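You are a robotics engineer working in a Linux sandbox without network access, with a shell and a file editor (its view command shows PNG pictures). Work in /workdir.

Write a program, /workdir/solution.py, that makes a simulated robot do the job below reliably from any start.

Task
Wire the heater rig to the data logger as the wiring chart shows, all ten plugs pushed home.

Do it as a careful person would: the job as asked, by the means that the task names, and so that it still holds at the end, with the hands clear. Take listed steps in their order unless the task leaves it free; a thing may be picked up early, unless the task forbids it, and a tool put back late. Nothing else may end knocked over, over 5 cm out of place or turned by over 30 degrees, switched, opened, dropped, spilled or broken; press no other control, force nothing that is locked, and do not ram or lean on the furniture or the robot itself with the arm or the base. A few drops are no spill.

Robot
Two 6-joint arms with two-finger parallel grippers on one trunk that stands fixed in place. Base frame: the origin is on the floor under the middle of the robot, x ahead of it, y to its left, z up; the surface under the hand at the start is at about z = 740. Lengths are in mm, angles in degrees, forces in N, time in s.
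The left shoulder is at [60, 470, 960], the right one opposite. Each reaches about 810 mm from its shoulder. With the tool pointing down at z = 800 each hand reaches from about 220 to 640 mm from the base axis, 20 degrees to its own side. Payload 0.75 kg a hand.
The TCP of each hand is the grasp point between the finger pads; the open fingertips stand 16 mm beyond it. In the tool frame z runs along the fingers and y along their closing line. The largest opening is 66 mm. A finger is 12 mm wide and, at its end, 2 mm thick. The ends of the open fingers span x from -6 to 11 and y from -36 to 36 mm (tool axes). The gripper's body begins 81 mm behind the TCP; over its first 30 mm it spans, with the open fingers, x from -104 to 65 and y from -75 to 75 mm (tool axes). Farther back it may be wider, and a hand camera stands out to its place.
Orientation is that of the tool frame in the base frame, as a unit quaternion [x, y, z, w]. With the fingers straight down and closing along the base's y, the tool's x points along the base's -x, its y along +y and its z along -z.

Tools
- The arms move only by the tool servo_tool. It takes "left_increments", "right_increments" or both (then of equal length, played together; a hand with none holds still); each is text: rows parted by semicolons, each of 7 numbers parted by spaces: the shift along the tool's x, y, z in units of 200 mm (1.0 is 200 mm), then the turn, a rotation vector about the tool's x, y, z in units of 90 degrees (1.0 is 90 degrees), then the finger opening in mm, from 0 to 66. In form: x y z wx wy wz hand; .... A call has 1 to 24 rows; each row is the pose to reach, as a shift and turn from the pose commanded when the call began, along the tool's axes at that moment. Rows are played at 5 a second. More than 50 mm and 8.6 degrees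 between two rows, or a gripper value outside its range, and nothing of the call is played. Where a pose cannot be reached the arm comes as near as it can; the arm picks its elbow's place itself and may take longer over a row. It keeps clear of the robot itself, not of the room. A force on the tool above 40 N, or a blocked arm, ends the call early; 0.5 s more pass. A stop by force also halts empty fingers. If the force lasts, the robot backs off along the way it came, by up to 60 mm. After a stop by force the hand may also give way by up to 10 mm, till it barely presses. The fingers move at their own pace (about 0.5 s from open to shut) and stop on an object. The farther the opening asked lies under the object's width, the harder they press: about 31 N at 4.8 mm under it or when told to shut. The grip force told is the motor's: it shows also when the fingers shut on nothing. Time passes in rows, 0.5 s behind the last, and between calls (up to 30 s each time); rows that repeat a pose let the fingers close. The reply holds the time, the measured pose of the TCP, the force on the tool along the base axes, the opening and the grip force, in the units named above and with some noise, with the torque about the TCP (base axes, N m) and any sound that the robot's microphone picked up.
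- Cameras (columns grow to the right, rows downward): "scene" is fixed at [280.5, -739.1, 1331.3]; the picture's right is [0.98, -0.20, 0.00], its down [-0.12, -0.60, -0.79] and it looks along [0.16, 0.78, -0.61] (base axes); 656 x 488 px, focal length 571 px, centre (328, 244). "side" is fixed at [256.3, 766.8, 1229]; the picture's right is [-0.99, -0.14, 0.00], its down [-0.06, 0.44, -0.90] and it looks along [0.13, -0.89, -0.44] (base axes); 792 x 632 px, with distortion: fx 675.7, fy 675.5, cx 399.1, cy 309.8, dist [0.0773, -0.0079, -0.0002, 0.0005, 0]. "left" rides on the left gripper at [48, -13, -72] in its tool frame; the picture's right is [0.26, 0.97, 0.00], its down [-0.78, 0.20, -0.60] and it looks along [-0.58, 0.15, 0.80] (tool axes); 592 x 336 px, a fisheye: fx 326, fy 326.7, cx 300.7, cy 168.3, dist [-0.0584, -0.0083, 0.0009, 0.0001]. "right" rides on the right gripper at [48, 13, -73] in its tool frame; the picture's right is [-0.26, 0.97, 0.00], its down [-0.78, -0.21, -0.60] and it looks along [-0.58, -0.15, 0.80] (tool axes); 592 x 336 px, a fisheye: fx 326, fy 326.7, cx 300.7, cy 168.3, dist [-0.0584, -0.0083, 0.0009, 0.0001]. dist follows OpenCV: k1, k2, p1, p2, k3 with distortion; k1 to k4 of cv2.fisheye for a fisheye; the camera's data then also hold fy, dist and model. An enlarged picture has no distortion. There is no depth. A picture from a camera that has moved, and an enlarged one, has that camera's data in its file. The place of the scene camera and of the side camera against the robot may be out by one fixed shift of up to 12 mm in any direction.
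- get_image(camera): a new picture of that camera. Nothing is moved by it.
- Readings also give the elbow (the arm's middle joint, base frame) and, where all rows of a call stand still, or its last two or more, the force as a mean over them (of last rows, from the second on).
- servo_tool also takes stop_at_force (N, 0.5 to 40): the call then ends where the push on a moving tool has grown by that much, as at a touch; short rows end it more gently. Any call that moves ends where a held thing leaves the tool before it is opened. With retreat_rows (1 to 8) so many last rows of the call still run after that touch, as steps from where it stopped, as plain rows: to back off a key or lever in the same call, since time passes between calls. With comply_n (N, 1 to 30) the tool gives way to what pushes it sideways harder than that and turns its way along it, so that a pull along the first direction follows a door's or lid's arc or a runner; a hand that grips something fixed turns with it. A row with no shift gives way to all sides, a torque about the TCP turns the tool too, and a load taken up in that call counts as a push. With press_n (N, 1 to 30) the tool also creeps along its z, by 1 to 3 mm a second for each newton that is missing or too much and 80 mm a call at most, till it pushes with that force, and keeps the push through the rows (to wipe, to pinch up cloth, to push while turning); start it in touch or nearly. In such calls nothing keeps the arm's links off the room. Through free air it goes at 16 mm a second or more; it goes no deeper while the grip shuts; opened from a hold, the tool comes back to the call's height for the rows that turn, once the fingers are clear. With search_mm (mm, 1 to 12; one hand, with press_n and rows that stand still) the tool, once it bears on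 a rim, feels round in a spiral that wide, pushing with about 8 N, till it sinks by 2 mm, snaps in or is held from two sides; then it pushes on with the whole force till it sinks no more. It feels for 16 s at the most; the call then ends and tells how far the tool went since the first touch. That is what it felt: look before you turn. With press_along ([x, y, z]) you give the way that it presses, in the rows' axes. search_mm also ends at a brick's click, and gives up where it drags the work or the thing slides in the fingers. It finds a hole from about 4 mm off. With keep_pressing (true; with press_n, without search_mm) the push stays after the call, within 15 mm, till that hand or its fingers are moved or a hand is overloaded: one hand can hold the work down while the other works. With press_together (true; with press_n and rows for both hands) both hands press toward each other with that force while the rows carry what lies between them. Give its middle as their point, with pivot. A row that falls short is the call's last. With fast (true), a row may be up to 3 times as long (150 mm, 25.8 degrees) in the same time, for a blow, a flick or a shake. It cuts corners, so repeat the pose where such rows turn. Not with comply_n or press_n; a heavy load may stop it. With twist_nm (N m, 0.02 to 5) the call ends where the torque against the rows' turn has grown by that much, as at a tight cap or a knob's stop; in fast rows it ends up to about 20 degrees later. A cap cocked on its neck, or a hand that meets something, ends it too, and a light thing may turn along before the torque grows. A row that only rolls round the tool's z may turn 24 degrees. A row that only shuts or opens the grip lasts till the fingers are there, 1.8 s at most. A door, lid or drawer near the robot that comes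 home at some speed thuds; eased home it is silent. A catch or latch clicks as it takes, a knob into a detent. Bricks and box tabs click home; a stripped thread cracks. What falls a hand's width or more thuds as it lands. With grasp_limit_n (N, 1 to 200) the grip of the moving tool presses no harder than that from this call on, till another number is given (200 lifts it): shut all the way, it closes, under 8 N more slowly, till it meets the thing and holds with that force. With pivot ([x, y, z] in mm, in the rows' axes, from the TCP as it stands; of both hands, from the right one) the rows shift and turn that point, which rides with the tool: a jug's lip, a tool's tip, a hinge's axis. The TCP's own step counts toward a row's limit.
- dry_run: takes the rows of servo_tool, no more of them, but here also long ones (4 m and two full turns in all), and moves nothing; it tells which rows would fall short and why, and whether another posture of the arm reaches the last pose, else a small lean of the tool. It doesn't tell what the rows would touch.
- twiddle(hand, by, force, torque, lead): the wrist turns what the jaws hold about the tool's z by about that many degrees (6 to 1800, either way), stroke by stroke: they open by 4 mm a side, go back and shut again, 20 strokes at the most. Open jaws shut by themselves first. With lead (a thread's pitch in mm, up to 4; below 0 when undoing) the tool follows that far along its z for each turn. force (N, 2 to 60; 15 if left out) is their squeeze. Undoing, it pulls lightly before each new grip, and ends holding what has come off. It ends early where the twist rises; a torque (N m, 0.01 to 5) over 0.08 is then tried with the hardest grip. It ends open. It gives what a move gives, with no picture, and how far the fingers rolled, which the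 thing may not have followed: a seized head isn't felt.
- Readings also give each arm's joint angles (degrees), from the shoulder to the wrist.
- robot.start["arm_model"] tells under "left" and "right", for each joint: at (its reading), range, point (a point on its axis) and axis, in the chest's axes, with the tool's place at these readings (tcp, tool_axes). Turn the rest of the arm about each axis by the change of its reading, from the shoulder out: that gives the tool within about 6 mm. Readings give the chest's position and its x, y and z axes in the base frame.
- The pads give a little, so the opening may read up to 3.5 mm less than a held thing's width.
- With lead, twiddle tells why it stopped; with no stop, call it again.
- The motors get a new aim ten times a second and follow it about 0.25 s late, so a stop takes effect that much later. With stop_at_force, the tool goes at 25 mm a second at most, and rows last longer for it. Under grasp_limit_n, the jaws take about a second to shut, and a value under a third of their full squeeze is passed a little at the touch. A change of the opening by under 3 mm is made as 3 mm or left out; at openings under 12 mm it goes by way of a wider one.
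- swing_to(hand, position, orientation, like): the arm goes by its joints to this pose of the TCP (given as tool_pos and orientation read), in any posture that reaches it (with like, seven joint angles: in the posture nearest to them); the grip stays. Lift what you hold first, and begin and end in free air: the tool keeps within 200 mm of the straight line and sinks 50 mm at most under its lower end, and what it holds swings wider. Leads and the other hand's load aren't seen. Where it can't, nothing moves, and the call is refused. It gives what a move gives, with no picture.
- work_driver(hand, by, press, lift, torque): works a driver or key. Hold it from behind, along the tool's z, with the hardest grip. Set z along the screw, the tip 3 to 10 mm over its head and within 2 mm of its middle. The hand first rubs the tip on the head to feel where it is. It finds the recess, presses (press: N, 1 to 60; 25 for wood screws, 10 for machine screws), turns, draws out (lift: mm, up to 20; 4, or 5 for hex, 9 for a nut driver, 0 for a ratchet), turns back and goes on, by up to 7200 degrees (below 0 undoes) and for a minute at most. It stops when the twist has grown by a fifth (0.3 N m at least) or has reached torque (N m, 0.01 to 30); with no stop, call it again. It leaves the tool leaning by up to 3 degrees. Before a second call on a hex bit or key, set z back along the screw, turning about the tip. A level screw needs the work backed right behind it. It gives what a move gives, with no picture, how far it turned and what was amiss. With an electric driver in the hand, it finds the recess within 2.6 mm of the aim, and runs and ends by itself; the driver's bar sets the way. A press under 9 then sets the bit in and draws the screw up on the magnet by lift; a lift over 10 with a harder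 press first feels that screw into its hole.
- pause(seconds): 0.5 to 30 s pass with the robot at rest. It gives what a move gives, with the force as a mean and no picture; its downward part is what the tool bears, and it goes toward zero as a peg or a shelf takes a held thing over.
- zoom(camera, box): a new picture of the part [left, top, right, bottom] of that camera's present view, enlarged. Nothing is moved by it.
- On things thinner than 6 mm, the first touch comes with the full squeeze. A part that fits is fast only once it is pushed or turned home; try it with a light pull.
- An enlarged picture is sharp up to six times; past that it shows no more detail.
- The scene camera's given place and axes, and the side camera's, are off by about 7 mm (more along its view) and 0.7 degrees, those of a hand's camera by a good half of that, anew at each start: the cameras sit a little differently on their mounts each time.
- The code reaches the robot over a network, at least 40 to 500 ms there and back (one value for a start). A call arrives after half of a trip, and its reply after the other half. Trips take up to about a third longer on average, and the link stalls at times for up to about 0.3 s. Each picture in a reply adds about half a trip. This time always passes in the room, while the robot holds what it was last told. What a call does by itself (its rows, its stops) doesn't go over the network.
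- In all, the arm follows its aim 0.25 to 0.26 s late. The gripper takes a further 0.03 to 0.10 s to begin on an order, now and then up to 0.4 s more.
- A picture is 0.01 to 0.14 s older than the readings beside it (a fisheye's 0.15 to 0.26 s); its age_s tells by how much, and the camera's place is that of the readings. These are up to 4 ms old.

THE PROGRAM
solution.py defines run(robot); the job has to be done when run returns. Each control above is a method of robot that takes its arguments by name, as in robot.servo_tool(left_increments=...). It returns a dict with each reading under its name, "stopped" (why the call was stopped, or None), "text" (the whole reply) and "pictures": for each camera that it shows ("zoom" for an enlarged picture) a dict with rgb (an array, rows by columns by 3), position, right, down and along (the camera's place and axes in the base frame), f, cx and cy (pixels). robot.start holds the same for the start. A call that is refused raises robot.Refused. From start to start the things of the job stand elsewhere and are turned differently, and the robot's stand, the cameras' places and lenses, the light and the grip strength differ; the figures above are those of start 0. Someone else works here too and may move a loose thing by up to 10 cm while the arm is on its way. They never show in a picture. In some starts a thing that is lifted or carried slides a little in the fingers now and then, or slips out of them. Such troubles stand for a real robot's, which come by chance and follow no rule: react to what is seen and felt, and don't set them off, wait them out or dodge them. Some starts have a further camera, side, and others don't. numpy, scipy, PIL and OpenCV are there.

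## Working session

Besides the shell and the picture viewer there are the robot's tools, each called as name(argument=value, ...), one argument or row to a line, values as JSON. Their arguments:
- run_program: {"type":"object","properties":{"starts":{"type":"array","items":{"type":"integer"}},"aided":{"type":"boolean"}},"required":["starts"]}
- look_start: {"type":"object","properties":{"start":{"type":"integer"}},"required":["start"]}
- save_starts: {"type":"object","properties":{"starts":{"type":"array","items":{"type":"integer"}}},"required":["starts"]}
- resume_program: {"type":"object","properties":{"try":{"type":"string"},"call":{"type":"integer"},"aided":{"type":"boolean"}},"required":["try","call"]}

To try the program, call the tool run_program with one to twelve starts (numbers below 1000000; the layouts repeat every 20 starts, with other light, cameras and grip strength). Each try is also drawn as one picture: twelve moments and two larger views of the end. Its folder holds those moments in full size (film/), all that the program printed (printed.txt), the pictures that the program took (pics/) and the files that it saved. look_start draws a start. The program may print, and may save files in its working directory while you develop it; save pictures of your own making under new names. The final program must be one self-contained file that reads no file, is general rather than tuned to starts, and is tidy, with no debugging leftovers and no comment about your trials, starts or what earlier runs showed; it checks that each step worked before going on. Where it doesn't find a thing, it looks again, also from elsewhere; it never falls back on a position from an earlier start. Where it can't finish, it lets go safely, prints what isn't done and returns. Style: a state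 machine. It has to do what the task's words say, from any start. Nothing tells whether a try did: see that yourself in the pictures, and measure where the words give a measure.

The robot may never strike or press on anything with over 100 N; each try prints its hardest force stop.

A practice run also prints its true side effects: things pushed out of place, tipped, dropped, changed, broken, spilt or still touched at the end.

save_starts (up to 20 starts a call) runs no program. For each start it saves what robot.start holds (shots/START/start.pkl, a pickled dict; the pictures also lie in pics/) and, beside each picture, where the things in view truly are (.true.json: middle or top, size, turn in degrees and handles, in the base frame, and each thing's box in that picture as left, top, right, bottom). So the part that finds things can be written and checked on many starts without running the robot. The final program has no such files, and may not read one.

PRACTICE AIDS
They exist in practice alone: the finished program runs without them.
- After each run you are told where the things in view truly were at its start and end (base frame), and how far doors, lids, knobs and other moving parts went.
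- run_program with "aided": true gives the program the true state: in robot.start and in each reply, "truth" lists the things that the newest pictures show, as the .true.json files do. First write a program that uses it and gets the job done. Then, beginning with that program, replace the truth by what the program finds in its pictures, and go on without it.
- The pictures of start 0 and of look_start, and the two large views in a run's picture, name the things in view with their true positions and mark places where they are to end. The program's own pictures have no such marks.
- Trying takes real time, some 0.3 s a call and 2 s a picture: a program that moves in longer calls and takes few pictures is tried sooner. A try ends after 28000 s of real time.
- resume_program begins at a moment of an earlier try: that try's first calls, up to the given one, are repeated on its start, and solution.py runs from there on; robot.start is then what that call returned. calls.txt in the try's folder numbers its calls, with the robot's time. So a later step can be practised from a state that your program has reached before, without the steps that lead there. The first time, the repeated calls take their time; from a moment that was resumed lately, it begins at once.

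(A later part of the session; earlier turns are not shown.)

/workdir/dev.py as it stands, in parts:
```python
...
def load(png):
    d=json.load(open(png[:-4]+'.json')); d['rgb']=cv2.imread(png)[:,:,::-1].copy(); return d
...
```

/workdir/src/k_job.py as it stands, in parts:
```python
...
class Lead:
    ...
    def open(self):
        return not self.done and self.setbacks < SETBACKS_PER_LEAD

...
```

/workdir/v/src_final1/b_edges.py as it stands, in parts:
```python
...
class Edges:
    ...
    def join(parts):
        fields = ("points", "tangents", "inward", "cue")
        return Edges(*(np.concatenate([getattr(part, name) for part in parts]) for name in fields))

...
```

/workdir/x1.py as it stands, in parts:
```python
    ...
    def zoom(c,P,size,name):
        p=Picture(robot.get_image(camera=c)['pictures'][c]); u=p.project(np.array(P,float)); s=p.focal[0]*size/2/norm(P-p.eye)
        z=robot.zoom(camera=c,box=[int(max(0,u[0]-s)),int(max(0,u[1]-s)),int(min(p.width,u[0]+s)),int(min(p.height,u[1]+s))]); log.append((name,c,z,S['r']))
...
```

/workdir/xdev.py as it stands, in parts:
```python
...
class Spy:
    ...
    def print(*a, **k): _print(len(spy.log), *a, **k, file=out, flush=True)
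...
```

```bash
cd /workdir && cut -c1-220 runs/031_start204/trace.txt | head -220
```

```text
0 == calibrate 0 0 
36 == survey 51 4 
46   loose [('y', 370, 143, 747, 87, 1.41), ('y', 425, 268, 746, 81, 1.39), ('y', 317, 273, 747, 92, 1.32), ('r', 435, 175, 747, 94, 1.45), ('b', 507, 185, 746, 86, 1.45)]
46   loose [('y', 410, -228, 748, -92, 1.4), ('y', 337, -353, 747, -93, 1.38), ('y', 325, -225, 748, -89, 1.11), ('r', 439, -323, 745, -89, 1.35), ('b', 476, -311, 746, -94, 1.39)]
46 == choose 75 10 
46 connecting AIR to CH 1
46 == fetch 75 10 CH 1
48 roll CH 1 0 flat [-91.8   0.1  -2.2] 1.4342105263157894
48 grip [41.5, 15, 32, 0, 3.5, -0.5, False, True, False] [ 409.9 -226.8  746.9] [-91.8   0.1  -2.2] 1.43
48 fetch: there is no free spot for the yellow plug
48 == recover 81 14 CH 1
51 == fetch 87 14 CH 1
53 roll CH 1 0 flat [-92.    0.1  -1.7] 1.4236842105263157
53 grip [42.5, 0, -24, 180, 3.5, -0.5, False, True, False] [ 410.1 -227.   747.1] [-92.    0.1  -1.7] 1.42
53 fetch: there is no free spot for the yellow plug
53 == recover 95 19 CH 1
56 == fetch 101 19 CH 1
58 roll CH 1 0 flat [-92.    0.3  -2.1] 1.4236842105263157
58 grip [44.5, 0, 28, 0, 3.5, -0.5, False, True, False] [ 409.8 -227.6  747.3] [-92.    0.3  -2.1] 1.42
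58 fetch: there is no free spot for the yellow plug
58 == recover 107 22 CH 1
61 == fetch 112 22 CH 1
63 roll CH 1 0 flat [-91.7  -0.2  -2. ] 1.4289473684210527
63 grip [40.5, -12, -24, 180, 3.5, -0.5, False, True, False] [ 410.2 -227.4  747.2] [-91.7  -0.2  -2. ] 1.43
63 fetch: there is no free spot for the yellow plug
63 == recover 120 27 CH 1
66 == fetch 126 27 CH 1
68 roll CH 1 0 flat [-91.8   0.1  -2. ] 1.4289473684210527
68 grip [42.5, 0, 28, 180, 3.5, -0.5, False, True, False] [ 410.3 -227.4  747.2] [-91.8   0.1  -2. ] 1.43
68 spot [ 389.7 -244.4  755.4] [-91.8   0.  -72. ]
73 near [ 410.4 -226.2  746.5] [-91.9  -0.    0. ]
76 took 5.2
80 back_out options 30.0 [False, True, False, True] [ 0.7 -0.   0.7] [np.float64(2.5), np.float64(-8.9), np.float64(2.5), np.float64(-8.9), np.float64(2.5)]
82 == fetch 165 30 CH 1
85 roll CH 1 0 flat [-94.9  -0.3  -2.3] 1.4342105263157894
85 grip [40.5, -12, 24, 180, 3.5, -0.5, False, True, False] [ 380.  -229.   747.2] [-94.9  -0.3  -2.3] 1.43
85 spot [ 378.5 -255.9  755.4] [-94.9   0.  -72. ]
89 near [ 380.5 -228.   746.6] [-94.8  -0.   -0.2]
92 took 6.3
96 back_out options 30.0 [False, True, False, True] [ 0.7 -0.1  0.7] [np.float64(9.3), np.float64(-11.9), np.float64(10.4), np.float64(-11.9), np.float64(10.4)]
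98 == fetch 204 32 CH 1
101 roll CH 1 0 flat [-96.5  -0.5  -2.4] 1.4342105263157894
101 grip [41.5, 15, 28, 0, 3.5, -0.5, False, True, False] [ 366.5 -238.5  747.5] [-96.5  -0.5  -2.4] 1.43
101 fetch: there is no free spot for the yellow plug
101 == recover 213 35 CH 1
104 == fetch 217 35 CH 1
106 roll CH 1 0 flat [-96.4  -0.5  -1.8] 1.4236842105263157
106 grip [42.5, 0, -24, 180, 3.5, -0.5, False, True, False] [ 366.  -238.5  747.4] [-96.4  -0.5  -1.8] 1.42
106 fetch: there is no free spot for the yellow plug
106 == recover 225 40 CH 1
109 == fetch 230 40 CH 1
111 roll CH 1 0 flat [-96.4  -0.4  -1.4] 1.4342105263157894
111 grip [40.5, -12, 24, 180, 3.5, -0.5, False, True, False] [ 366.6 -238.3  747.2] [-96.4  -0.4  -1.4] 1.43
111 spot [ 374.7 -265.2  755.4] [-96.4   0.  -72. ]
117 near [ 366.6 -237.2  746.3] [-96.5   0.   -0.3]
120 took 6.7
124 back_out options 30.0 [False, True, False, True] [ 0.7 -0.1  0.7] [np.float64(11.1), np.float64(-9.8), np.float64(12.3), np.float64(-9.8), np.float64(12.3)]
126 == fetch 260 42 CH 1
129 roll CH 1 0 flat [-97.3  -0.2  -2. ] 1.4078947368421053
129 grip [41.5, 15, 28, 0, 3.5, -0.5, False, True, False] [ 363.4 -247.   747.2] [-97.3  -0.2  -2. ] 1.41
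129 fetch: there is no free spot for the yellow plug
129 == recover 268 46 CH 1
132 == fetch 272 46 CH 1
134 roll CH 1 0 flat [-97.3  -0.4  -1.6] 1.4289473684210527
134 grip [42.5, 0, -24, 180, 3.5, -0.5, False, True, False] [ 363.9 -247.1  747.3] [-97.3  -0.4  -1.6] 1.43
134 fetch: there is no free spot for the yellow plug
134 == recover 279 49 CH 1
137 == fetch 283 50 CH 1
139 roll CH 1 0 flat [-97.4  -0.2  -1.7] 1.4342105263157894
139 grip [40.5, -12, 24, 180, 3.5, -0.5, False, True, False] [ 363.3 -246.7  747.4] [-97.4  -0.2  -1.7] 1.43
139 spot [ 381.2 -273.6  755.4] [-97.4   0.  -72. ]
143 near [ 363.9 -245.9  746.5] [-97.2   0.   -0.3]
148 took 6.3
152 back_out options 30.0 [False, True, False, True] [ 0.7 -0.1  0.7] [np.float64(6.9), np.float64(-14.6), np.float64(7.3), np.float64(-14.6), np.float64(7.3)]
154 == fetch 314 51 CH 1
157 roll CH 1 0 flat [-96.5  -1.5  -2. ] 1.413157894736842
157 grip [42.5, 0, 24, 180, 3.5, -0.5, False, True, False] [ 369.2 -256.   747.3] [-96.5  -1.5  -2. ] 1.41
157 spot [ 377.3 -282.9  755.4] [-96.5   0.  -72. ]
162 near [ 369.5 -254.6  746.3] [-96.8  -0.   -0.2]
165 took 5.5
169 back_out options 30.0 [False, True, False, True] [ 0.7 -0.1  0.7] [np.float64(9.6), np.float64(-9.6), np.float64(12.5), np.float64(-9.6), np.float64(12.5)]
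171 == fetch 353 53 CH 1
174 roll CH 1 0 flat [-97.   -0.8  -2.1] 1.4289473684210527
174 grip [41.5, 15, 28, 0, 3.5, -0.5, False, True, False] [ 365.8 -266.2  747.2] [-97.   -0.8  -2.1] 1.43
174 fetch: there is no free spot for the yellow plug
174 == recover 363 55 CH 1
177 == fetch 368 55 CH 1
179 roll CH 1 0 flat [-97.   -0.2  -1.5] 1.4289473684210527
179 grip [42.5, 0, -24, 180, 3.5, -0.5, False, True, False] [ 365.4 -266.1  747.2] [-97.   -0.2  -1.5] 1.43
181 spot [ 443.3 -383.   755.4] [-65.   0.  72.]
185 near [ 366.2 -265.1  746.4] [-97.   -0.2   0.2]
191 took 5.5
196 back_out options 60.0 [False, True, True, True] [-0.7 -0.3  0.7] [np.float64(10.3), np.float64(1.7), np.float64(33.0), np.float64(6.3), np.float64(50.9)]
197 == fetch 413 59 CH 1
200 roll CH 1 0 flat [-71.9   0.2  -1.3] 1.418421052631579
200 grip [40.5, -12, 32, 180, 3.5, -0.5, False, True, False] [ 441.4 -370.1  747.5] [-71.9   0.2  -1.3] 1.42
200 fetch: there is no free spot for the yellow plug
200 == recover 422 64 CH 1
202 recover: the right hand has no clear way to [ 330. -330.  980.]
202 == recover 426 64 CH 1
204 recover: the right hand has no clear way to [ 330. -330.  980.]
204 == recover 428 64 CH 1
206 recover: the right hand has no clear way to [ 330. -330.  980.]
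206 == recover 430 64 CH 1
208 recover: the right hand has no clear way to [ 330. -330.  980.]
208 == recover 432 65 CH 1
210 recover: the right hand has no clear way to [ 330. -330.  980.]
210 == recover 433 65 CH 1
212 recover: the right hand has no clear way to [ 330. -330.  980.]
212 == recover 435 65 CH 1
214 recover: the right hand has no clear way to [ 330. -330.  980.]
214 == recover 437 66 CH 1
216 recover: the right hand has no clear way to [ 330. -330.  980.]
216 == recover 438 66 CH 1
218 recover: the right hand has no clear way to [ 330. -330.  980.]
218 == recover 440 66 CH 1
220 recover: the right hand has no clear way to [ 330. -330.  980.]
220 == recover 441 67 CH 1
222 recover: the right hand has no clear way to [ 330. -330.  980.]
222 == recover 443 67 CH 1
224 recover: the right hand has no clear way to [ 330. -330.  980.]
224 == recover 445 67 CH 1
226 recover: the right hand has no clear way to [ 330. -330.  980.]
226 == recover 446 67 CH 1
228 recover: the right hand has no clear way to [ 330. -330.  980.]
228 == recover 448 68 CH 1
230 recover: the right hand has no clear way to [ 330. -330.  980.]
230 == recover 449 68 CH 1
232 recover: the right hand has no clear way to [ 330. -330.  980.]
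232 == recover 451 68 CH 1
234 recover: the right hand has no clear way to [ 330. -330.  980.]
234 == recover 453 69 CH 1
236 recover: the right hand has no clear way to [ 330. -330.  980.]
236 == recover 454 69 CH 1
238 recover: the right hand has no clear way to [ 330. -330.  980.]
238 == recover 456 69 CH 1
240 recover: the right hand has no clear way to [ 330. -330.  980.]
240 == recover 457 69 CH 1
242 recover: the right hand has no clear way to [ 330. -330.  980.]
242 == recover 459 70 CH 1
244 recover: the right hand has no clear way to [ 330. -330.  980.]
244 == recover 461 70 CH 1
246 recover: the right hand has no clear way to [ 330. -330.  980.]
246 == recover 462 70 CH 1
248 recover: the right hand has no clear way to [ 330. -330.  980.]
248 == recover 464 71 CH 1
250 recover: the right hand has no clear way to [ 330. -330.  980.]
250 == recover 465 71 CH 1
252 recover: the right hand has no clear way to [ 330. -330.  980.]
252 == recover 467 71 CH 1
254 recover: the right hand has no clear way to [ 330. -330.  980.]
254 == recover 469 71 CH 1
256 recover: the right hand has no clear way to [ 330. -330.  980.]
256 == recover 470 72 CH 1
258 recover: the right hand has no clear way to [ 330. -330.  980.]
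258 == recover 472 72 CH 1
260 recover: the right hand has no clear way to [ 330. -330.  980.]
260 == recover 474 72 CH 1
262 recover: the right hand has no clear way to [ 330. -330.  980.]
262 == recover 475 73 CH 1
264 recover: the right hand has no clear way to [ 330. -330.  980.]
264 == recover 477 73 CH 1
266 recover: the right hand has no clear way to [ 330. -330.  980.]
266 == recover 479 73 CH 1
268 recover: the right hand has no clear way to [ 330. -330.  980.]
268 == recover 480 74 CH 1
270 recover: the right hand has no clear way to [ 330. -330.  980.]
270 == recover 482 74 CH 1
272 recover: the right hand has no clear way to [ 330. -330.  980.]
272 == recover 483 74 CH 1
274 recover: the right hand has no clear way to [ 330. -330.  980.]
274 == recover 485 74 CH 1
276 recover: the right hand has no clear way to [ 330. -330.  980.]
276 == recover 487 75 CH 1
278 recover: the right hand has no clear way to [ 330. -330.  980.]
278 == recover 488 75 CH 1
280 recover: the right hand has no clear way to [ 330. -330.  980.]
280 == recover 490 75 CH 1
282 recover: the right hand has no clear way to [ 330. -330.  980.]
282 == recover 491 76 CH 1
284 recover: the right hand has no clear way to [ 330. -330.  980.]
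284 == recover 493 76 CH 1
286 recover: the right hand has no clear way to [ 330. -330.  980.]
286 == recover 494 76 CH 1
288 recover: the right hand has no clear way to [ 330. -330.  980.]
288 == recover 496 77 CH 1
290 recover: the right hand has no clear way to [ 330. -330.  980.]
290 == recover 498 77 CH 1
292 recover: the right hand has no clear way to [ 330. -330.  980.]
292 == recover 499 77 CH 1
294 recover: the right hand has no clear way to [ 330. -330.  980.]
294 == recover 501 77 CH 1
296 recover: the right hand has no clear way to [ 330. -330.  980.]
296 == recover 502 78 CH 1
298 recover: the right hand has no clear way to [ 330. -330.  980.]
298 == recover 504 78 CH 1
300 recover: the right hand has no clear way to [ 330. -330.  980.]
300 == recover 505 78 CH 1
302 recover: the right hand has no clear way to [ 330. -330.  980.]
302 == recover 507 78 CH 1
303 == finish 508 78 CH 1
303 not connected: BASE to CH 2, FIN to CH 3, CH 1 to AIR, HEATER to 24 V, FAN to TACHO
304 finish: the right hand has no clear way to [ 330. -330.  980.]
```

```bash
cd /workdir && cat t55.py | head -30; python lg.py 031_start204 76 84 | cut -c1-260; python lg.py 031_start204 196 204 | cut -c1-260; cat src/e_kin.py
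```

```text
import sys; from dev import *
ims=[]
def add(d,calls,size=330):
    P=runpics('runs/'+d); 
    for c in calls:
        c=min(P,key=lambda k:abs(k-c))
        im=cv2.imread(P[c]); k=size/max(im.shape[:2]); im=cv2.resize(im,None,fx=k,fy=k,interpolation=cv2.INTER_AREA)
        cv2.putText(im,d[-3:]+':'+str(c),(4,18),0,.6,(0,0,255),2); ims.append(im)
a=sys.argv[2:]
for d,c in zip(a[::2],a[1::2]): add(d,[int(v) for v in c.split(',')])
mont(ims,int(sys.argv[1]),'v/a.png')
76 r 4 [-2  0  0] [ 0  0 -1] [404.6, -185.0, 759.6] [-4 -4  3] 5.2 [ 49  32 114 -59  24  11] 
77 r 6 [ -4  -2 -31] [ 1 -1  0] [394.4, -182.9, 783.4] [ 3  3 -4] 5.2 [ 50  27 116 -55  26   7] 
78 r 16 [19 -3 14] [-72   4   4] [400.1, -196.8, 777.8] [-9 -4  2] 5.2 [ 30  58  61  19  99 -61] 
79 r 5 [  1 -12  12] [ 0  0 -1] [400.9, -198.8, 761.7] [-8 -4  3] 5.2 [ 30  60  60  19  98 -62] 
80 r 4 [ 0  1 -1] [0 0 0] [402.0, -198.2, 761.3] [-8 -4  3] 16.3 [ 30  60  60  19  99 -62] 
81 r 6 [  0  25 -29] [0 0 0] [402.2, -198.3, 790.2] [ 8  5 -3] 16.3 [ 30  57  60  19 101 -60] 
82 r 6 [  1  15 -47] [1 0 0] [420.0, -199.6, 830.6] [ 1  0 -5] 16.3 [ 29  56  53  20 109 -58] 
83 r 24 [ 27  52 -41] [-19 -44 118] [411.3, -222.9, 904.1] [ 6  2 -1] 65.9 [21 20 99 34 67 53] 
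84 r 10 [ 10  -2 -19] [-12  -5  38] [409.4, -229.9, 925.7] [7 3 0] 65.9 [ 23  10 108  33  53  94] 
196 r 6 [  0  -5 -34] [1 0 0] [397.9, -344.9, 789.9] [ 2  2 -7] 15.5 [ 16  22 150 -13 -42 -88] 
197 r 7 [-12 -31 -55] [ 0  0 -1] [374.7, -346.2, 850.7] [ 2  0 -6] 15.5 [ 18   3 155 -14 -29 -83] 
198 r 24 [ 47 -79   5] [  23  -47 -117] [439.2, -364.9, 909.0] [-4  0  0] 65.9 [  -3   14  111 -135  -64 -102] 
199 r 6 [ 7 10 -9] [  2 -11 -15] [450.4, -367.5, 918.5] [-6  0 -1] 65.9 [   1   15  103 -149  -67 -104] 
202 l 2 [ -4  -1 -14] [ 2 -1  0] [329.9, 330.1, 983.0] [ 0  0 -4] 65.9 [ 27  -8 114   1  74  58] 
204 l 2 [ 3  0 13] [-2  1  1] [330.4, 328.9, 977.7] [0 0 2] 65.9 [ 27  -8 115   1  73  58] 


# ---------------------------------------------------------------- the arms

class Chain:
    """The kinematics of one arm, over its six joints that move."""

    def __init__(self, model, chest):
        self.used = [k for k, (low, high) in enumerate(model["range"]) if high > low]
        self.at = np.array(model["at"])[self.used]
        self.low, self.high = np.array(model["range"])[self.used].T
        self.points = apply(chest, np.array(model["point"])[self.used])
        self.axes = unit(np.array(model["axis"])[self.used]) @ chest[:3, :3].T
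        self.tool = np.eye(4)
        self.tool[:3, :3] = Rotation.from_matrix(np.array(model["tool_axes"]).T).as_matrix()
        self.tool[:3, 3] = model["tcp"]
        self.tool = chest @ self.tool

    def forward(self, joints):
        """The tool's pose, and its shift (mm) and turn (degrees) in base axes for a degree of each joint."""
        T, points, axes = np.eye(4), [], []
        for point, axis, turn in zip(self.points, self.axes, joints - self.at):
            points.append(apply(T, point))
            axes.append(T[:3, :3] @ axis)
            step = twist(np.r_[0, 0, 0, axis * turn])
            step[:3, 3] = point - step[:3, :3] @ point
            T = T @ step
        T = T @ self.tool
        return T, np.c_[np.radians(np.cross(axes, T[:3, 3] - points)), axes].T

    def solve(self, pose, joints):
        """The joint angles near the given ones that reach a pose, or None; the last joint may turn right round."""
        weight = np.array([1, 1, 1, 3, 3, 3.0])
        for _ in range(40):
            T, jacobian = self.forward(joints)
            error = difference(pose, T) * weight
            if norm(error) < 0.01:
                return joints
            A = jacobian * weight[:, None]
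            step = np.linalg.solve(A.T @ A + 0.01 * np.eye(6), A.T @ error)
            joints = joints + step * min(1.0, 20 / np.abs(step).max())
            joints = np.r_[np.clip(joints, self.low, self.high)[:-1], wrap(joints[-1])]
        return None


def difference(A, B):
    """The shift (mm) and turn (degrees), in base axes, that take pose B to pose A."""
    return np.r_[A[:3, 3] - B[:3, 3], np.degrees(cv2.Rodrigues(A[:3, :3] @ B[:3, :3].T)[0].ravel())]


def hand_pose(position, yaw, tilt):
    """The tool with its fingers down, their tips swung forward by tilt, facing this yaw."""
    return frame(position, yaw) @ frame(pitch=180 - tilt)
```

```bash
cd /workdir && sed -n 76,88p runs/031_start204/calls.txt | cut -c1-160; cat > t77.py <<'E'
import pickle,glob,numpy as np
res=[]
for d in sorted(glob.glob('runs/02[0-6]_*'))+sorted(glob.glob('runs/01[5-9]_*')):
    try: s,log=pickle.load(open(d+'/log.pkl','rb'))
    except Exception as e: continue
    m=min(min(q[h+'_joint angles'][5] for h in('left','right')) for n,k,q in log if 'left_joint angles' in q)
    res.append((round(m),d[5:]))
print(sorted(res)[:15],len(res))
E
python t77.py
```

```text
76 165.4 s zoom
77 166.9 s servo_tool
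78 168.2 s servo_tool
79 169.6 s servo_tool
80 171.4 s servo_tool
81 175.2 s servo_tool
82 176.7 s servo_tool
83 178.1 s servo_tool
84 179.9 s servo_tool
85 181.6 s servo_tool
86 187.1 s servo_tool
87 189.6 s servo_tool
88 189.7 s zoom
[(2, '016_start69'), (7, '016_start74'), (9, '020_start97'), (12, '020_start106'), (13, '026_start213'), (13, '026_start219'), (14, '016_start73'), (14, '016_start77'), (14, '020_start93'), (14, '022_start101'), (14, '022_start157'), (14, '023_start113'), (15, '016_start86'), (15, '022_start108'), (15, '023_start141')] 76
```

```bash
cd /workdir && cat > solution.py <<'E'
import numpy as np, cv2
def run(robot):
    def shot(n):
        r = robot.zoom(camera='right', box=[200,130,400,330]); cv2.imwrite(f'h{n}.png', next(iter(r['pictures'].values()))['rgb'][..., ::-1])
        r = robot.get_image(camera='scene'); p = r['pictures']['scene']
        d = np.array([400, -235, 750]) - p['position']; u = p['cx'] + p['f'] * (d @ p['right']) / (d @ p['along']); v = p['cy'] + p['f'] * (d @ p['down']) / (d @ p['along'])
        r = robot.zoom(camera='scene', box=[int(u-45), int(v-45), int(u+45), int(v+45)]); cv2.imwrite(f's{n}.png', next(iter(r['pictures'].values()))['rgb'][..., ::-1])
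    shot(0)
    robot.servo_tool(right_increments=';'.join(['0 0 0 0 0 0 16']*4)); shot(1)
    robot.servo_tool(right_increments=';'.join(f'0 {0.025*k} {-0.029*k} 0 0 0 16' for k in range(1,6))); shot(2)
E
```

```text
(no output)
```

resume_program(
  try="031_start204",
  call=82,
)

```text
start 204: the program ran to its end; ended at 181 s after 11 calls; force stops 0; side effects: none; picture: runs/032_start204/film.png
truly, at the start (base frame, mm): thermocouple lead middle [324.0, 25.0, 742.0]; thermocouple plug middle [319.0, 275.0, 746.0], turned 1.0 degrees; thermocouple plug middle [328.0, -224.0, 746.0], turned -179.0 degrees; thermocouple lead middle [356.0, -104.0, 742.0]; thermocouple plug middle [373.0, 145.0, 746.0], turned -4.0 degrees; thermocouple plug middle [340.0, -353.0, 746.0], turned 176.0 degrees; thermocouple lead middle [419.0, 21.0, 742.0]; thermocouple plug middle [428.0, 269.0, 746.0], turned -10.0 degrees; thermocouple plug middle [414.0, -228.0, 746.0], turned 178.0 degrees; heater lead middle [440.0, -73.0, 742.0]; heater plug middle [438.0, 175.0, 746.0], turned 4.0 degrees; heater plug middle [443.0, -321.0, 746.0], turned -179.0 degrees; fan lead middle [493.0, -62.0, 742.0]; fan plug middle [509.0, 187.0, 746.0], turned -3.0 degrees; fan plug middle [479.0, -312.0, 746.0], turned 177.0 degrees
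truly, at the end (base frame, mm): thermocouple lead middle [324.0, 25.0, 742.0]; thermocouple plug middle [319.0, 275.0, 746.0], turned 1.0 degrees; thermocouple plug middle [328.0, -224.0, 746.0], turned -179.0 degrees; thermocouple lead middle [356.0, -104.0, 742.0]; thermocouple plug middle [373.0, 145.0, 746.0], turned -4.0 degrees; thermocouple plug middle [340.0, -353.0, 746.0], turned 176.0 degrees; thermocouple lead middle [410.0, 18.0, 742.0]; thermocouple plug middle [427.0, 268.0, 746.0], turned -5.0 degrees; thermocouple plug middle [383.0, -230.0, 746.0], turned 175.0 degrees; heater lead middle [440.0, -73.0, 742.0]; heater plug middle [438.0, 175.0, 746.0], turned 4.0 degrees; heater plug middle [443.0, -321.0, 746.0], turned -179.0 degrees; fan lead middle [493.0, -62.0, 742.0]; fan plug middle [509.0, 187.0, 746.0], turned -3.0 degrees; fan plug middle [479.0, -312.0, 746.0], turned 177.0 degrees; wiring chart middle [760.0, -78.0, 906.0], turned -91.0 degrees
```

```bash
cd /workdir && python - <<'E'
import cv2,numpy as np
d='runs/032_start204/'
rows=[np.hstack([cv2.resize(cv2.imread(f'{d}{k}{n}.png'),(400,400)) for n in range(3)]) for k in 'hs']
cv2.imwrite('v/a.png',np.vstack(rows))
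E
```

```text
(no output)
```

View /workdir/v/a.png

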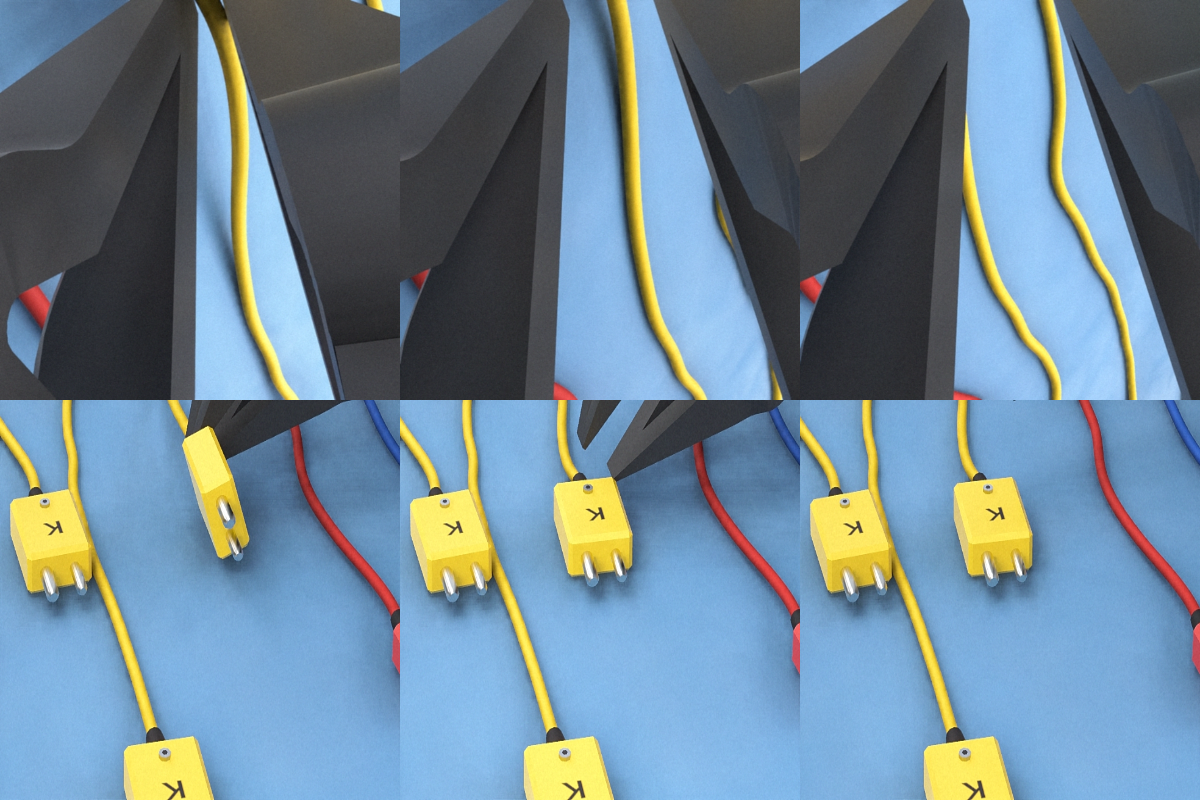

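```bash
cd /workdir && cat > solution.py <<'E'
import numpy as np, cv2
from scipy.spatial.transform import Rotation
def run(robot):
    def shot(n):
        r = robot.get_image(camera='scene'); p = r['pictures']['scene']
        d = np.array([400, -235, 750]) - p['position']; u = p['cx'] + p['f'] * (d @ p['right']) / (d @ p['along']); v = p['cy'] + p['f'] * (d @ p['down']) / (d @ p['along'])
        r = robot.zoom(camera='scene', box=[int(u-35), int(v-50), int(u+35), int(v+20)]); cv2.imwrite(f's{n}.png', next(iter(r['pictures'].values()))['rgb'][..., ::-1])
    def go(way, gap, turn=0, n=4):
        R = Rotation.from_quat(robot.pause(seconds=0.5)['right_orientation']).as_matrix()
        t = R.T @ np.array(way, float) / 200
        r = robot.servo_tool(right_increments=';'.join(f'{t[0]*k/n} {t[1]*k/n} {t[2]*k/n} {turn/90*k/n} 0 0 {gap}' for k in list(range(1,n+1))+[n,n]), pivot=[0,0,13])
        print(r['right_tool_pos'], r['right_wrist_force'], r['right_finger_gap'], r['stopped'])
    go((0,0,0),0,-12); shot(0)
    go((0,0,-5),0); shot(1)
    go((0,0,0),10); shot(2)
    go((6,0,0),10); shot(3)
    go((0,0,0),16); shot(4)
    go((0,0,40),16); shot(5)
E
```

```text
(no output)
```

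resume_program(
  try="031_start204",
  call=82,
)

```text
start 204: the program ran to its end; ended at 195 s after 24 calls; force stops 0; side effects: none; picture: runs/033_start204/film.png
truly, at the start (base frame, mm): thermocouple lead middle [324.0, 25.0, 742.0]; thermocouple plug middle [319.0, 275.0, 746.0], turned 1.0 degrees; thermocouple plug middle [328.0, -224.0, 746.0], turned -179.0 degrees; thermocouple lead middle [356.0, -104.0, 742.0]; thermocouple plug middle [373.0, 145.0, 746.0], turned -4.0 degrees; thermocouple plug middle [340.0, -353.0, 746.0], turned 176.0 degrees; thermocouple lead middle [419.0, 21.0, 742.0]; thermocouple plug middle [428.0, 269.0, 746.0], turned -10.0 degrees; thermocouple plug middle [414.0, -228.0, 746.0], turned 178.0 degrees; heater lead middle [440.0, -73.0, 742.0]; heater plug middle [438.0, 175.0, 746.0], turned 4.0 degrees; heater plug middle [443.0, -321.0, 746.0], turned -179.0 degrees; fan lead middle [493.0, -62.0, 742.0]; fan plug middle [509.0, 187.0, 746.0], turned -3.0 degrees; fan plug middle [479.0, -312.0, 746.0], turned 177.0 degrees
truly, at the end (base frame, mm): thermocouple lead middle [324.0, 25.0, 742.0]; thermocouple plug middle [319.0, 275.0, 746.0], turned 1.0 degrees; thermocouple plug middle [328.0, -224.0, 746.0], turned -179.0 degrees; thermocouple lead middle [356.0, -104.0, 742.0]; thermocouple plug middle [373.0, 145.0, 746.0], turned -4.0 degrees; thermocouple plug middle [340.0, -353.0, 746.0], turned 176.0 degrees; thermocouple lead middle [410.0, 18.0, 742.0]; thermocouple plug middle [427.0, 268.0, 746.0], turned -5.0 degrees; thermocouple plug middle [390.0, -231.0, 746.0], turned 179.0 degrees; heater lead middle [440.0, -73.0, 742.0]; heater plug middle [438.0,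 175.0, 746.0], turned 4.0 degrees; heater plug middle [443.0, -321.0, 746.0], turned -179.0 degrees; fan lead middle [493.0, -62.0, 742.0]; fan plug middle [509.0, 187.0, 746.0], turned -3.0 degrees; fan plug middle [479.0, -312.0, 746.0], turned 177.0 degrees; wiring chart middle [760.0, -78.0, 906.0], turned -91.0 degrees
[402.5, -196.9, 767.4] [-11.9, -6.1, 6.7] 5.2 None
[403.0, -196.4, 766.9] [1.0, 0.4, 6.4] 5.2 None
[403.3, -196.3, 766.7] [0.3, 0.4, 6.2] 10.4 None
[403.3, -196.3, 766.7] [-0.2, -0.2, 5.9] 10.4 None
[402.9, -196.5, 767.6] [-10.8, -4.9, 8.7] 16.3 None
[400.1, -199.5, 784.6] [10.1, 5.3, -4.3] 16.3 None
```

```bash
cd /workdir && cat runs/033_start204/printed.txt; python - <<'E'
import cv2,numpy as np
d='runs/033_start204/'
rows=[np.hstack([cv2.resize(cv2.imread(f'{d}s{n+k}.png'),(400,400)) for n in range(3)]) for k in (0,3)]
cv2.imwrite('v/a.png',np.vstack(rows))
E
```

```text
[402.5, -196.9, 767.4] [-11.9, -6.1, 6.7] 5.2 None
[403.0, -196.4, 766.9] [1.0, 0.4, 6.4] 5.2 None
[403.3, -196.3, 766.7] [0.3, 0.4, 6.2] 10.4 None
[403.3, -196.3, 766.7] [-0.2, -0.2, 5.9] 10.4 None
[402.9, -196.5, 767.6] [-10.8, -4.9, 8.7] 16.3 None
[400.1, -199.5, 784.6] [10.1, 5.3, -4.3] 16.3 None
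```

View /workdir/v/a.png

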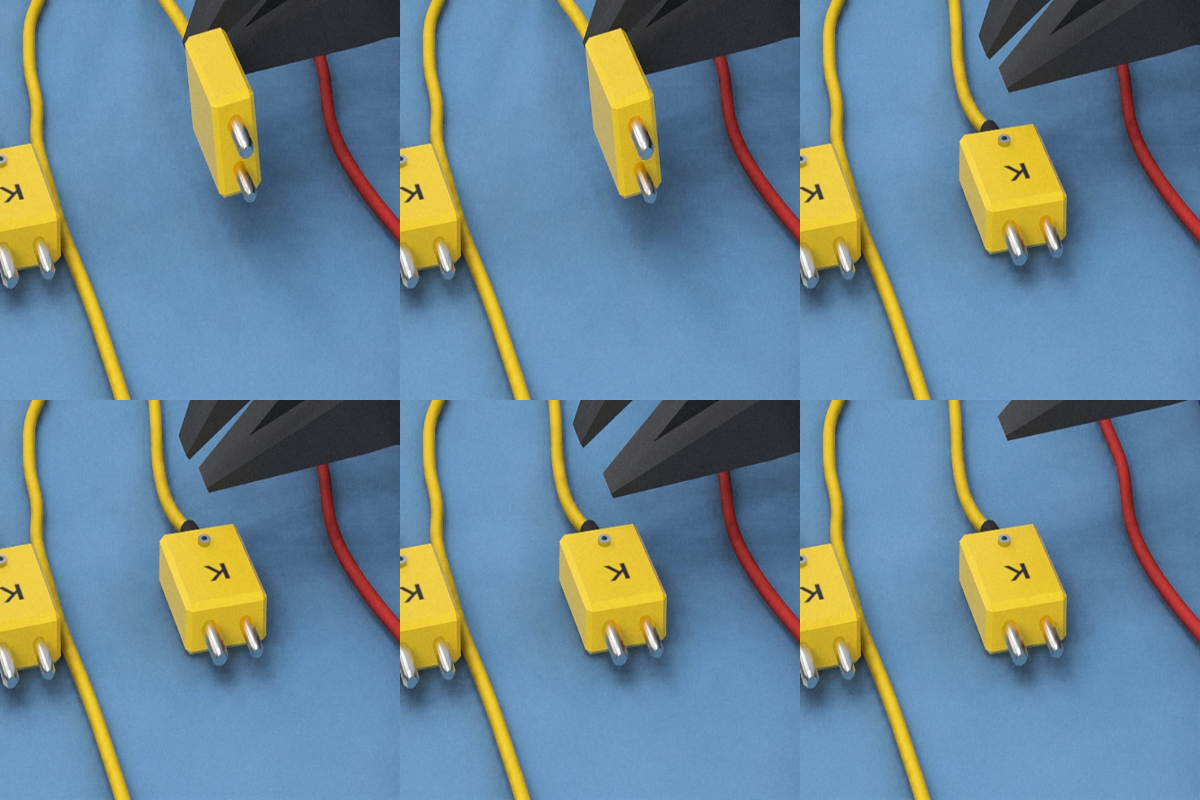

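```bash
cd /workdir && cp -r src v/src_final2 && grep -n "shows_mark" -A14 src/g_find.py; grep -n "roll" src/*.py | cut -c1-150; sed -n 1,30p src/a_geom.py
```

```text
106:    def shows_mark(self, picture, roll=0):
107-        """Whether the K and the screw are on the side that such a roll would bring to the top."""
108-        top = self.pose @ frame(roll=-roll)
109-        dark = cue_grid(picture, top, np.arange(-30, -4, 0.5), np.arange(-8, 8, 0.5), self.kind.height / 2, DARK)
110-        return np.percentile(dark, 98) > np.median(dark) + 0.15
111-
112-
113-def resting_poses(picture, shape, pixel, pitch):
114-    """Poses all round for a plug on the bench at this pixel: flat, or with its rear propped up by its cable."""
115-    rolls = (0, -30, 30) if pitch and len(shape.pins) == 1 else (0,)
116-    postures = [frame(pitch=pitch, roll=roll) @ shift(shape.length / 2) for roll in rolls]
117-    middle = picture.on_plane(pixel, (TABLE_Z + 0.5 - apply(postures[0], shape.outline)[:, 2].min()) * UP, UP)
118-    slides = np.array([shift(x, y) @ pose for pose in postures for x in range(-9, 10, 3) for y in range(-6, 7, 2)])
119-    return np.concatenate([frame(middle, yaw) @ slides for yaw in range(0, 360, 8)])
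120-
src/a_geom.py:22:def frame(pos=(0, 0, 0), yaw=0.0, pitch=0.0, roll=0.0):
src/a_geom.py:23:    """A 4 x 4 pose from a position and yaw, pitch and roll in degrees."""
src/a_geom.py:25:    T[:3, :3] = Rotation.from_euler("ZYX", [yaw, pitch, roll], degrees=True).as_matrix()
src/a_geom.py:60:    """Yaw, pitch and roll of a pose, in degrees."""
src/d_face.py:41:                        for a, b in zip(corners, np.roll(corners, 1, 0))]
src/d_face.py:72:                roll = np.degrees(np.arctan2(across[2], across[1]))
src/d_face.py:74:                if abs(roll) < 15 and abs(place[2] - TABLE_Z - SOCKET_HEIGHT) < 50:
src/d_face.py:75:                    guesses.append(frame(place, roll=roll) @ inv(self.socket(a)))
src/g_find.py:106:    def shows_mark(self, picture, roll=0):
src/g_find.py:107:        """Whether the K and the screw are on the side that such a roll would bring to the top."""
src/g_find.py:108:        top = self.pose @ frame(roll=-roll)
src/g_find.py:115:    rolls = (0, -30, 30) if pitch and len(shape.pins) == 1 else (0,)
src/g_find.py:116:    postures = [frame(pitch=pitch, roll=roll) @ shift(shape.length / 2) for roll in rolls]
src/g_find.py:164:    tipped = [plug.pose @ frame(shape.middle, 0, pitch, roll) @ shift(*-shape.middle)
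src/g_find.py:165:              for pitch in (-8, 0, 8) for roll in (-20, 0, 20)]
src/g_find.py:172:    guesses = [socket @ frame([-out, 0, 0], roll=roll) for out in range(shape.pin_length)
src/g_find.py:173:               for roll in ((0,) if shape is THERMOCOUPLE else range(-40, 50, 10))]
src/g_find.py:179:    guesses = [expected @ frame([x - 20, 0, z], pitch=pitch, roll=roll) @ shift(20) for roll in (0, -12, 12)
src/j_bench.py:105:        """The frame at the point of the plug's axis that is gripped, without the plug's roll."""
src/j_bench.py:111:        base = self.base(plug) @ frame(roll=self.lean)
src/j_bench.py:134:    def can_roll(self, plug, way):
src/j_bench.py:135:        """Whether the hand can roll the plug far enough this way, with this grip, that it falls on its next side."""
src/k_job.py:31:        self.face, self.roll = panel.pose, 0.0
src/k_job.py:50:        return self.socket @ frame(roll=self.roll)
src/k_job.py:238:        roll = self.roll_needed(end, picture)
src/k_job.py:239:        grips = [grip for grip in FIRM_GRIPS + LOOSE_GRIPS if not roll or grip.can_roll(end.plug, roll)]
src/k_job.py:247:            self.relocate(end.hand, end.plug, grip, busy, roll)
src/k_job.py:362:        end.in_hand, end.roll = grip.held(end.plug), grip.lean
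src/k_job.py:637:    def roll_needed(self, end, picture):
src/k_job.py:638:        """The way (1 or -1) in which a plug has to be rolled to bring its K up, or 0."""
src/k_job.py:693:    def choose_roll(self, end, in_hand):
src/k_job.py:694:        """The least roll about its axis with which the hand can push a plug home that it holds so, or None."""
src/k_job.py:695:        for roll in (0,) if end.kind is THERMOCOUPLE else (0, 10, 18, 26, 34):
src/k_job.py:696:            tool = end.socket @ frame(roll=-roll * end.hand.side) @ inv(in_hand)
src/k_job.py:699:                return -roll * end.hand.side
src/k_job.py:703:        """Whether the plug sits in the fingers so that it can be pushed home; sets the roll for that."""
src/k_job.py:704:        roll = self.choose_roll(end, end.in_hand)
src/k_job.py:705:        end.roll = end.roll if roll is None else roll
src/k_job.py:706:        return roll is not None
src/k_job.py:714:        best, rolls = (np.inf, None), {}
src/k_job.py:724:            if grip.firm and (grip.along, grip.tilt) not in rolls:
src/k_job.py:725:                rolls[grip.along, grip.tilt] = self.choose_roll(end, grip.held(plug))
src/k_job.py:726:            if not grip.firm or rolls[grip.along, grip.tilt] is not None:
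src/k_job.py:776:    def free_spot(self, hand, plug, grip, busy, roll=0):
src/k_job.py:777:        """A pose nearby in which to lay a plug down, rolled over if asked, in easy reach and clear of the sockets."""
src/k_job.py:780:        heading, roll = angles(plug.pose)[0], roll * (72 if plug.shape is plug.kind else 42)
src/k_job.py:782:        height = TABLE_Z - apply(frame(roll=roll), plug.shape.corners)[:, 2].min()
src/k_job.py:789:            if on_bench and (roll or np.hypot(x, y) > 35) and not any(end.overhangs(spot) for end in self.ends):
src/k_job.py:793:            pose = frame([*spot.pose[:2, 3], height + 2], angles(spot.pose)[0], roll=roll)
src/k_job.py:800:    def relocate(self, hand, plug, grip, busy, roll=0):
src/k_job.py:802:        spot = self.free_spot(hand, plug, grip, busy, roll)
"""Wires the heater rig to the data logger as the wiring chart shows.

The state machine (class Job) first finds both boxes and calibrates the hand cameras and joints against them. Then,
lead by lead: survey -> choose -> fetch -> pair -> fetch -> carry -> insert -> push -> carry -> insert -> push.
At the end it inspects every socket. Any step that fails its check leads to recover.
Lengths are in mm, angles in degrees and forces in N.
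"""

import contextlib
import functools
import itertools

import cv2
import numpy as np
from scipy.optimize import least_squares, linear_sum_assignment
from scipy.spatial import ConvexHull
from scipy.spatial.transform import Rotation


# ---------------------------------------------------------------- geometry

def frame(pos=(0, 0, 0), yaw=0.0, pitch=0.0, roll=0.0):
    """A 4 x 4 pose from a position and yaw, pitch and roll in degrees."""
    T = np.eye(4)
    T[:3, :3] = Rotation.from_euler("ZYX", [yaw, pitch, roll], degrees=True).as_matrix()
    T[:3, 3] = pos
    return T


def shift(x=0.0, y=0.0, z=0.0):
```

```bash
cd /workdir && diff -r src v/src_final2 && echo same && sed -n 75,112p src/g_find.py && sed -n 228,252p src/k_job.py
```

```text
same
        corners = apply(guesses[k], shape.corners)
        if len(tried) < count and all(norm(corners - other).max() > 4 for other in tried):
            tried.append(corners)
            yield shape.fit(picture, guesses[k], reaches, hidden=picture.hidden, spread=spread)


def best_fit(*search):
    return max(fits_from(*search), key=lambda fit: fit[1])


class Lying:
    """A plug that lies loose; its shape is that of its kind, or the sideways one."""

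    def __init__(self, kind, shape, pose, rating=0.0):
        self.kind, self.shape, self.pose, self.rating = kind, shape, pose, rating

    @property
    def middle(self):
        return apply(self.pose, self.shape.middle)

    def top(self, rear, front):
        """Points on the plug's upper side between two places along it."""
        across = np.linspace(-1, 1, 9) * (self.shape.width / 2 - 1.5)
        return apply(self.pose, [(x, y, self.shape.height / 2) for x in np.arange(rear, front, 1.5) for y in across])

    def rim(self):
        """Points just outside the plug's sides and pins."""
        half, tips = self.shape.width / 2 + 3, self.shape.pin_length + 1
        sides = [(x, side * half, 3) for x in np.arange(-self.shape.length, tips) for side in (1, -1)]
        return apply(self.pose, sides + [(tips, y, 3) for y in np.arange(-half, half)])

    def shows_mark(self, picture, roll=0):
        """Whether the K and the screw are on the side that such a roll would bring to the top."""
        top = self.pose @ frame(roll=-roll)
        dark = cue_grid(picture, top, np.arange(-30, -4, 0.5), np.arange(-8, 8, 0.5), self.kind.height / 2, DARK)
        return np.percentile(dark, 98) > np.median(dark) + 0.15



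    def fetch(self):
        """Picks a plug up; one that cannot be gripped well or has its K down is first moved."""
        end = self.end
        picture = self.look_again(end)
        looped = {lead.kind.cue for lead in self.leads if lead.begun and not end.brushings}
        end.cover = cable_over(picture, end.plug, looped)
        if len(end.cover) and end.brushings < len(BRUSH_WAYS):
            return self.brush
        busy = clutter(picture, end.plug, self.snag_weights(end.plug))
        roll = self.roll_needed(end, picture)
        grips = [grip for grip in FIRM_GRIPS + LOOSE_GRIPS if not roll or grip.can_roll(end.plug, roll)]
        grip = self.choose_grip(end.hand, end.plug, busy, grips, end)
        end.poor_grips.append(grip)
        if grip.firm:
            self.pick_up(end.hand, end.plug, grip, busy)
            end.in_hand, end.troubles, end.pushes = grip.held(end.plug), 0, 0
            self.locate_held(end, self.look_at_held(end), 2.0)
        else:
            self.relocate(end.hand, end.plug, grip, busy, roll)
            self.lead.setbacks += 0.5
            end.poor_grips = []
        end.brushings = 0
        return self.proceed
```

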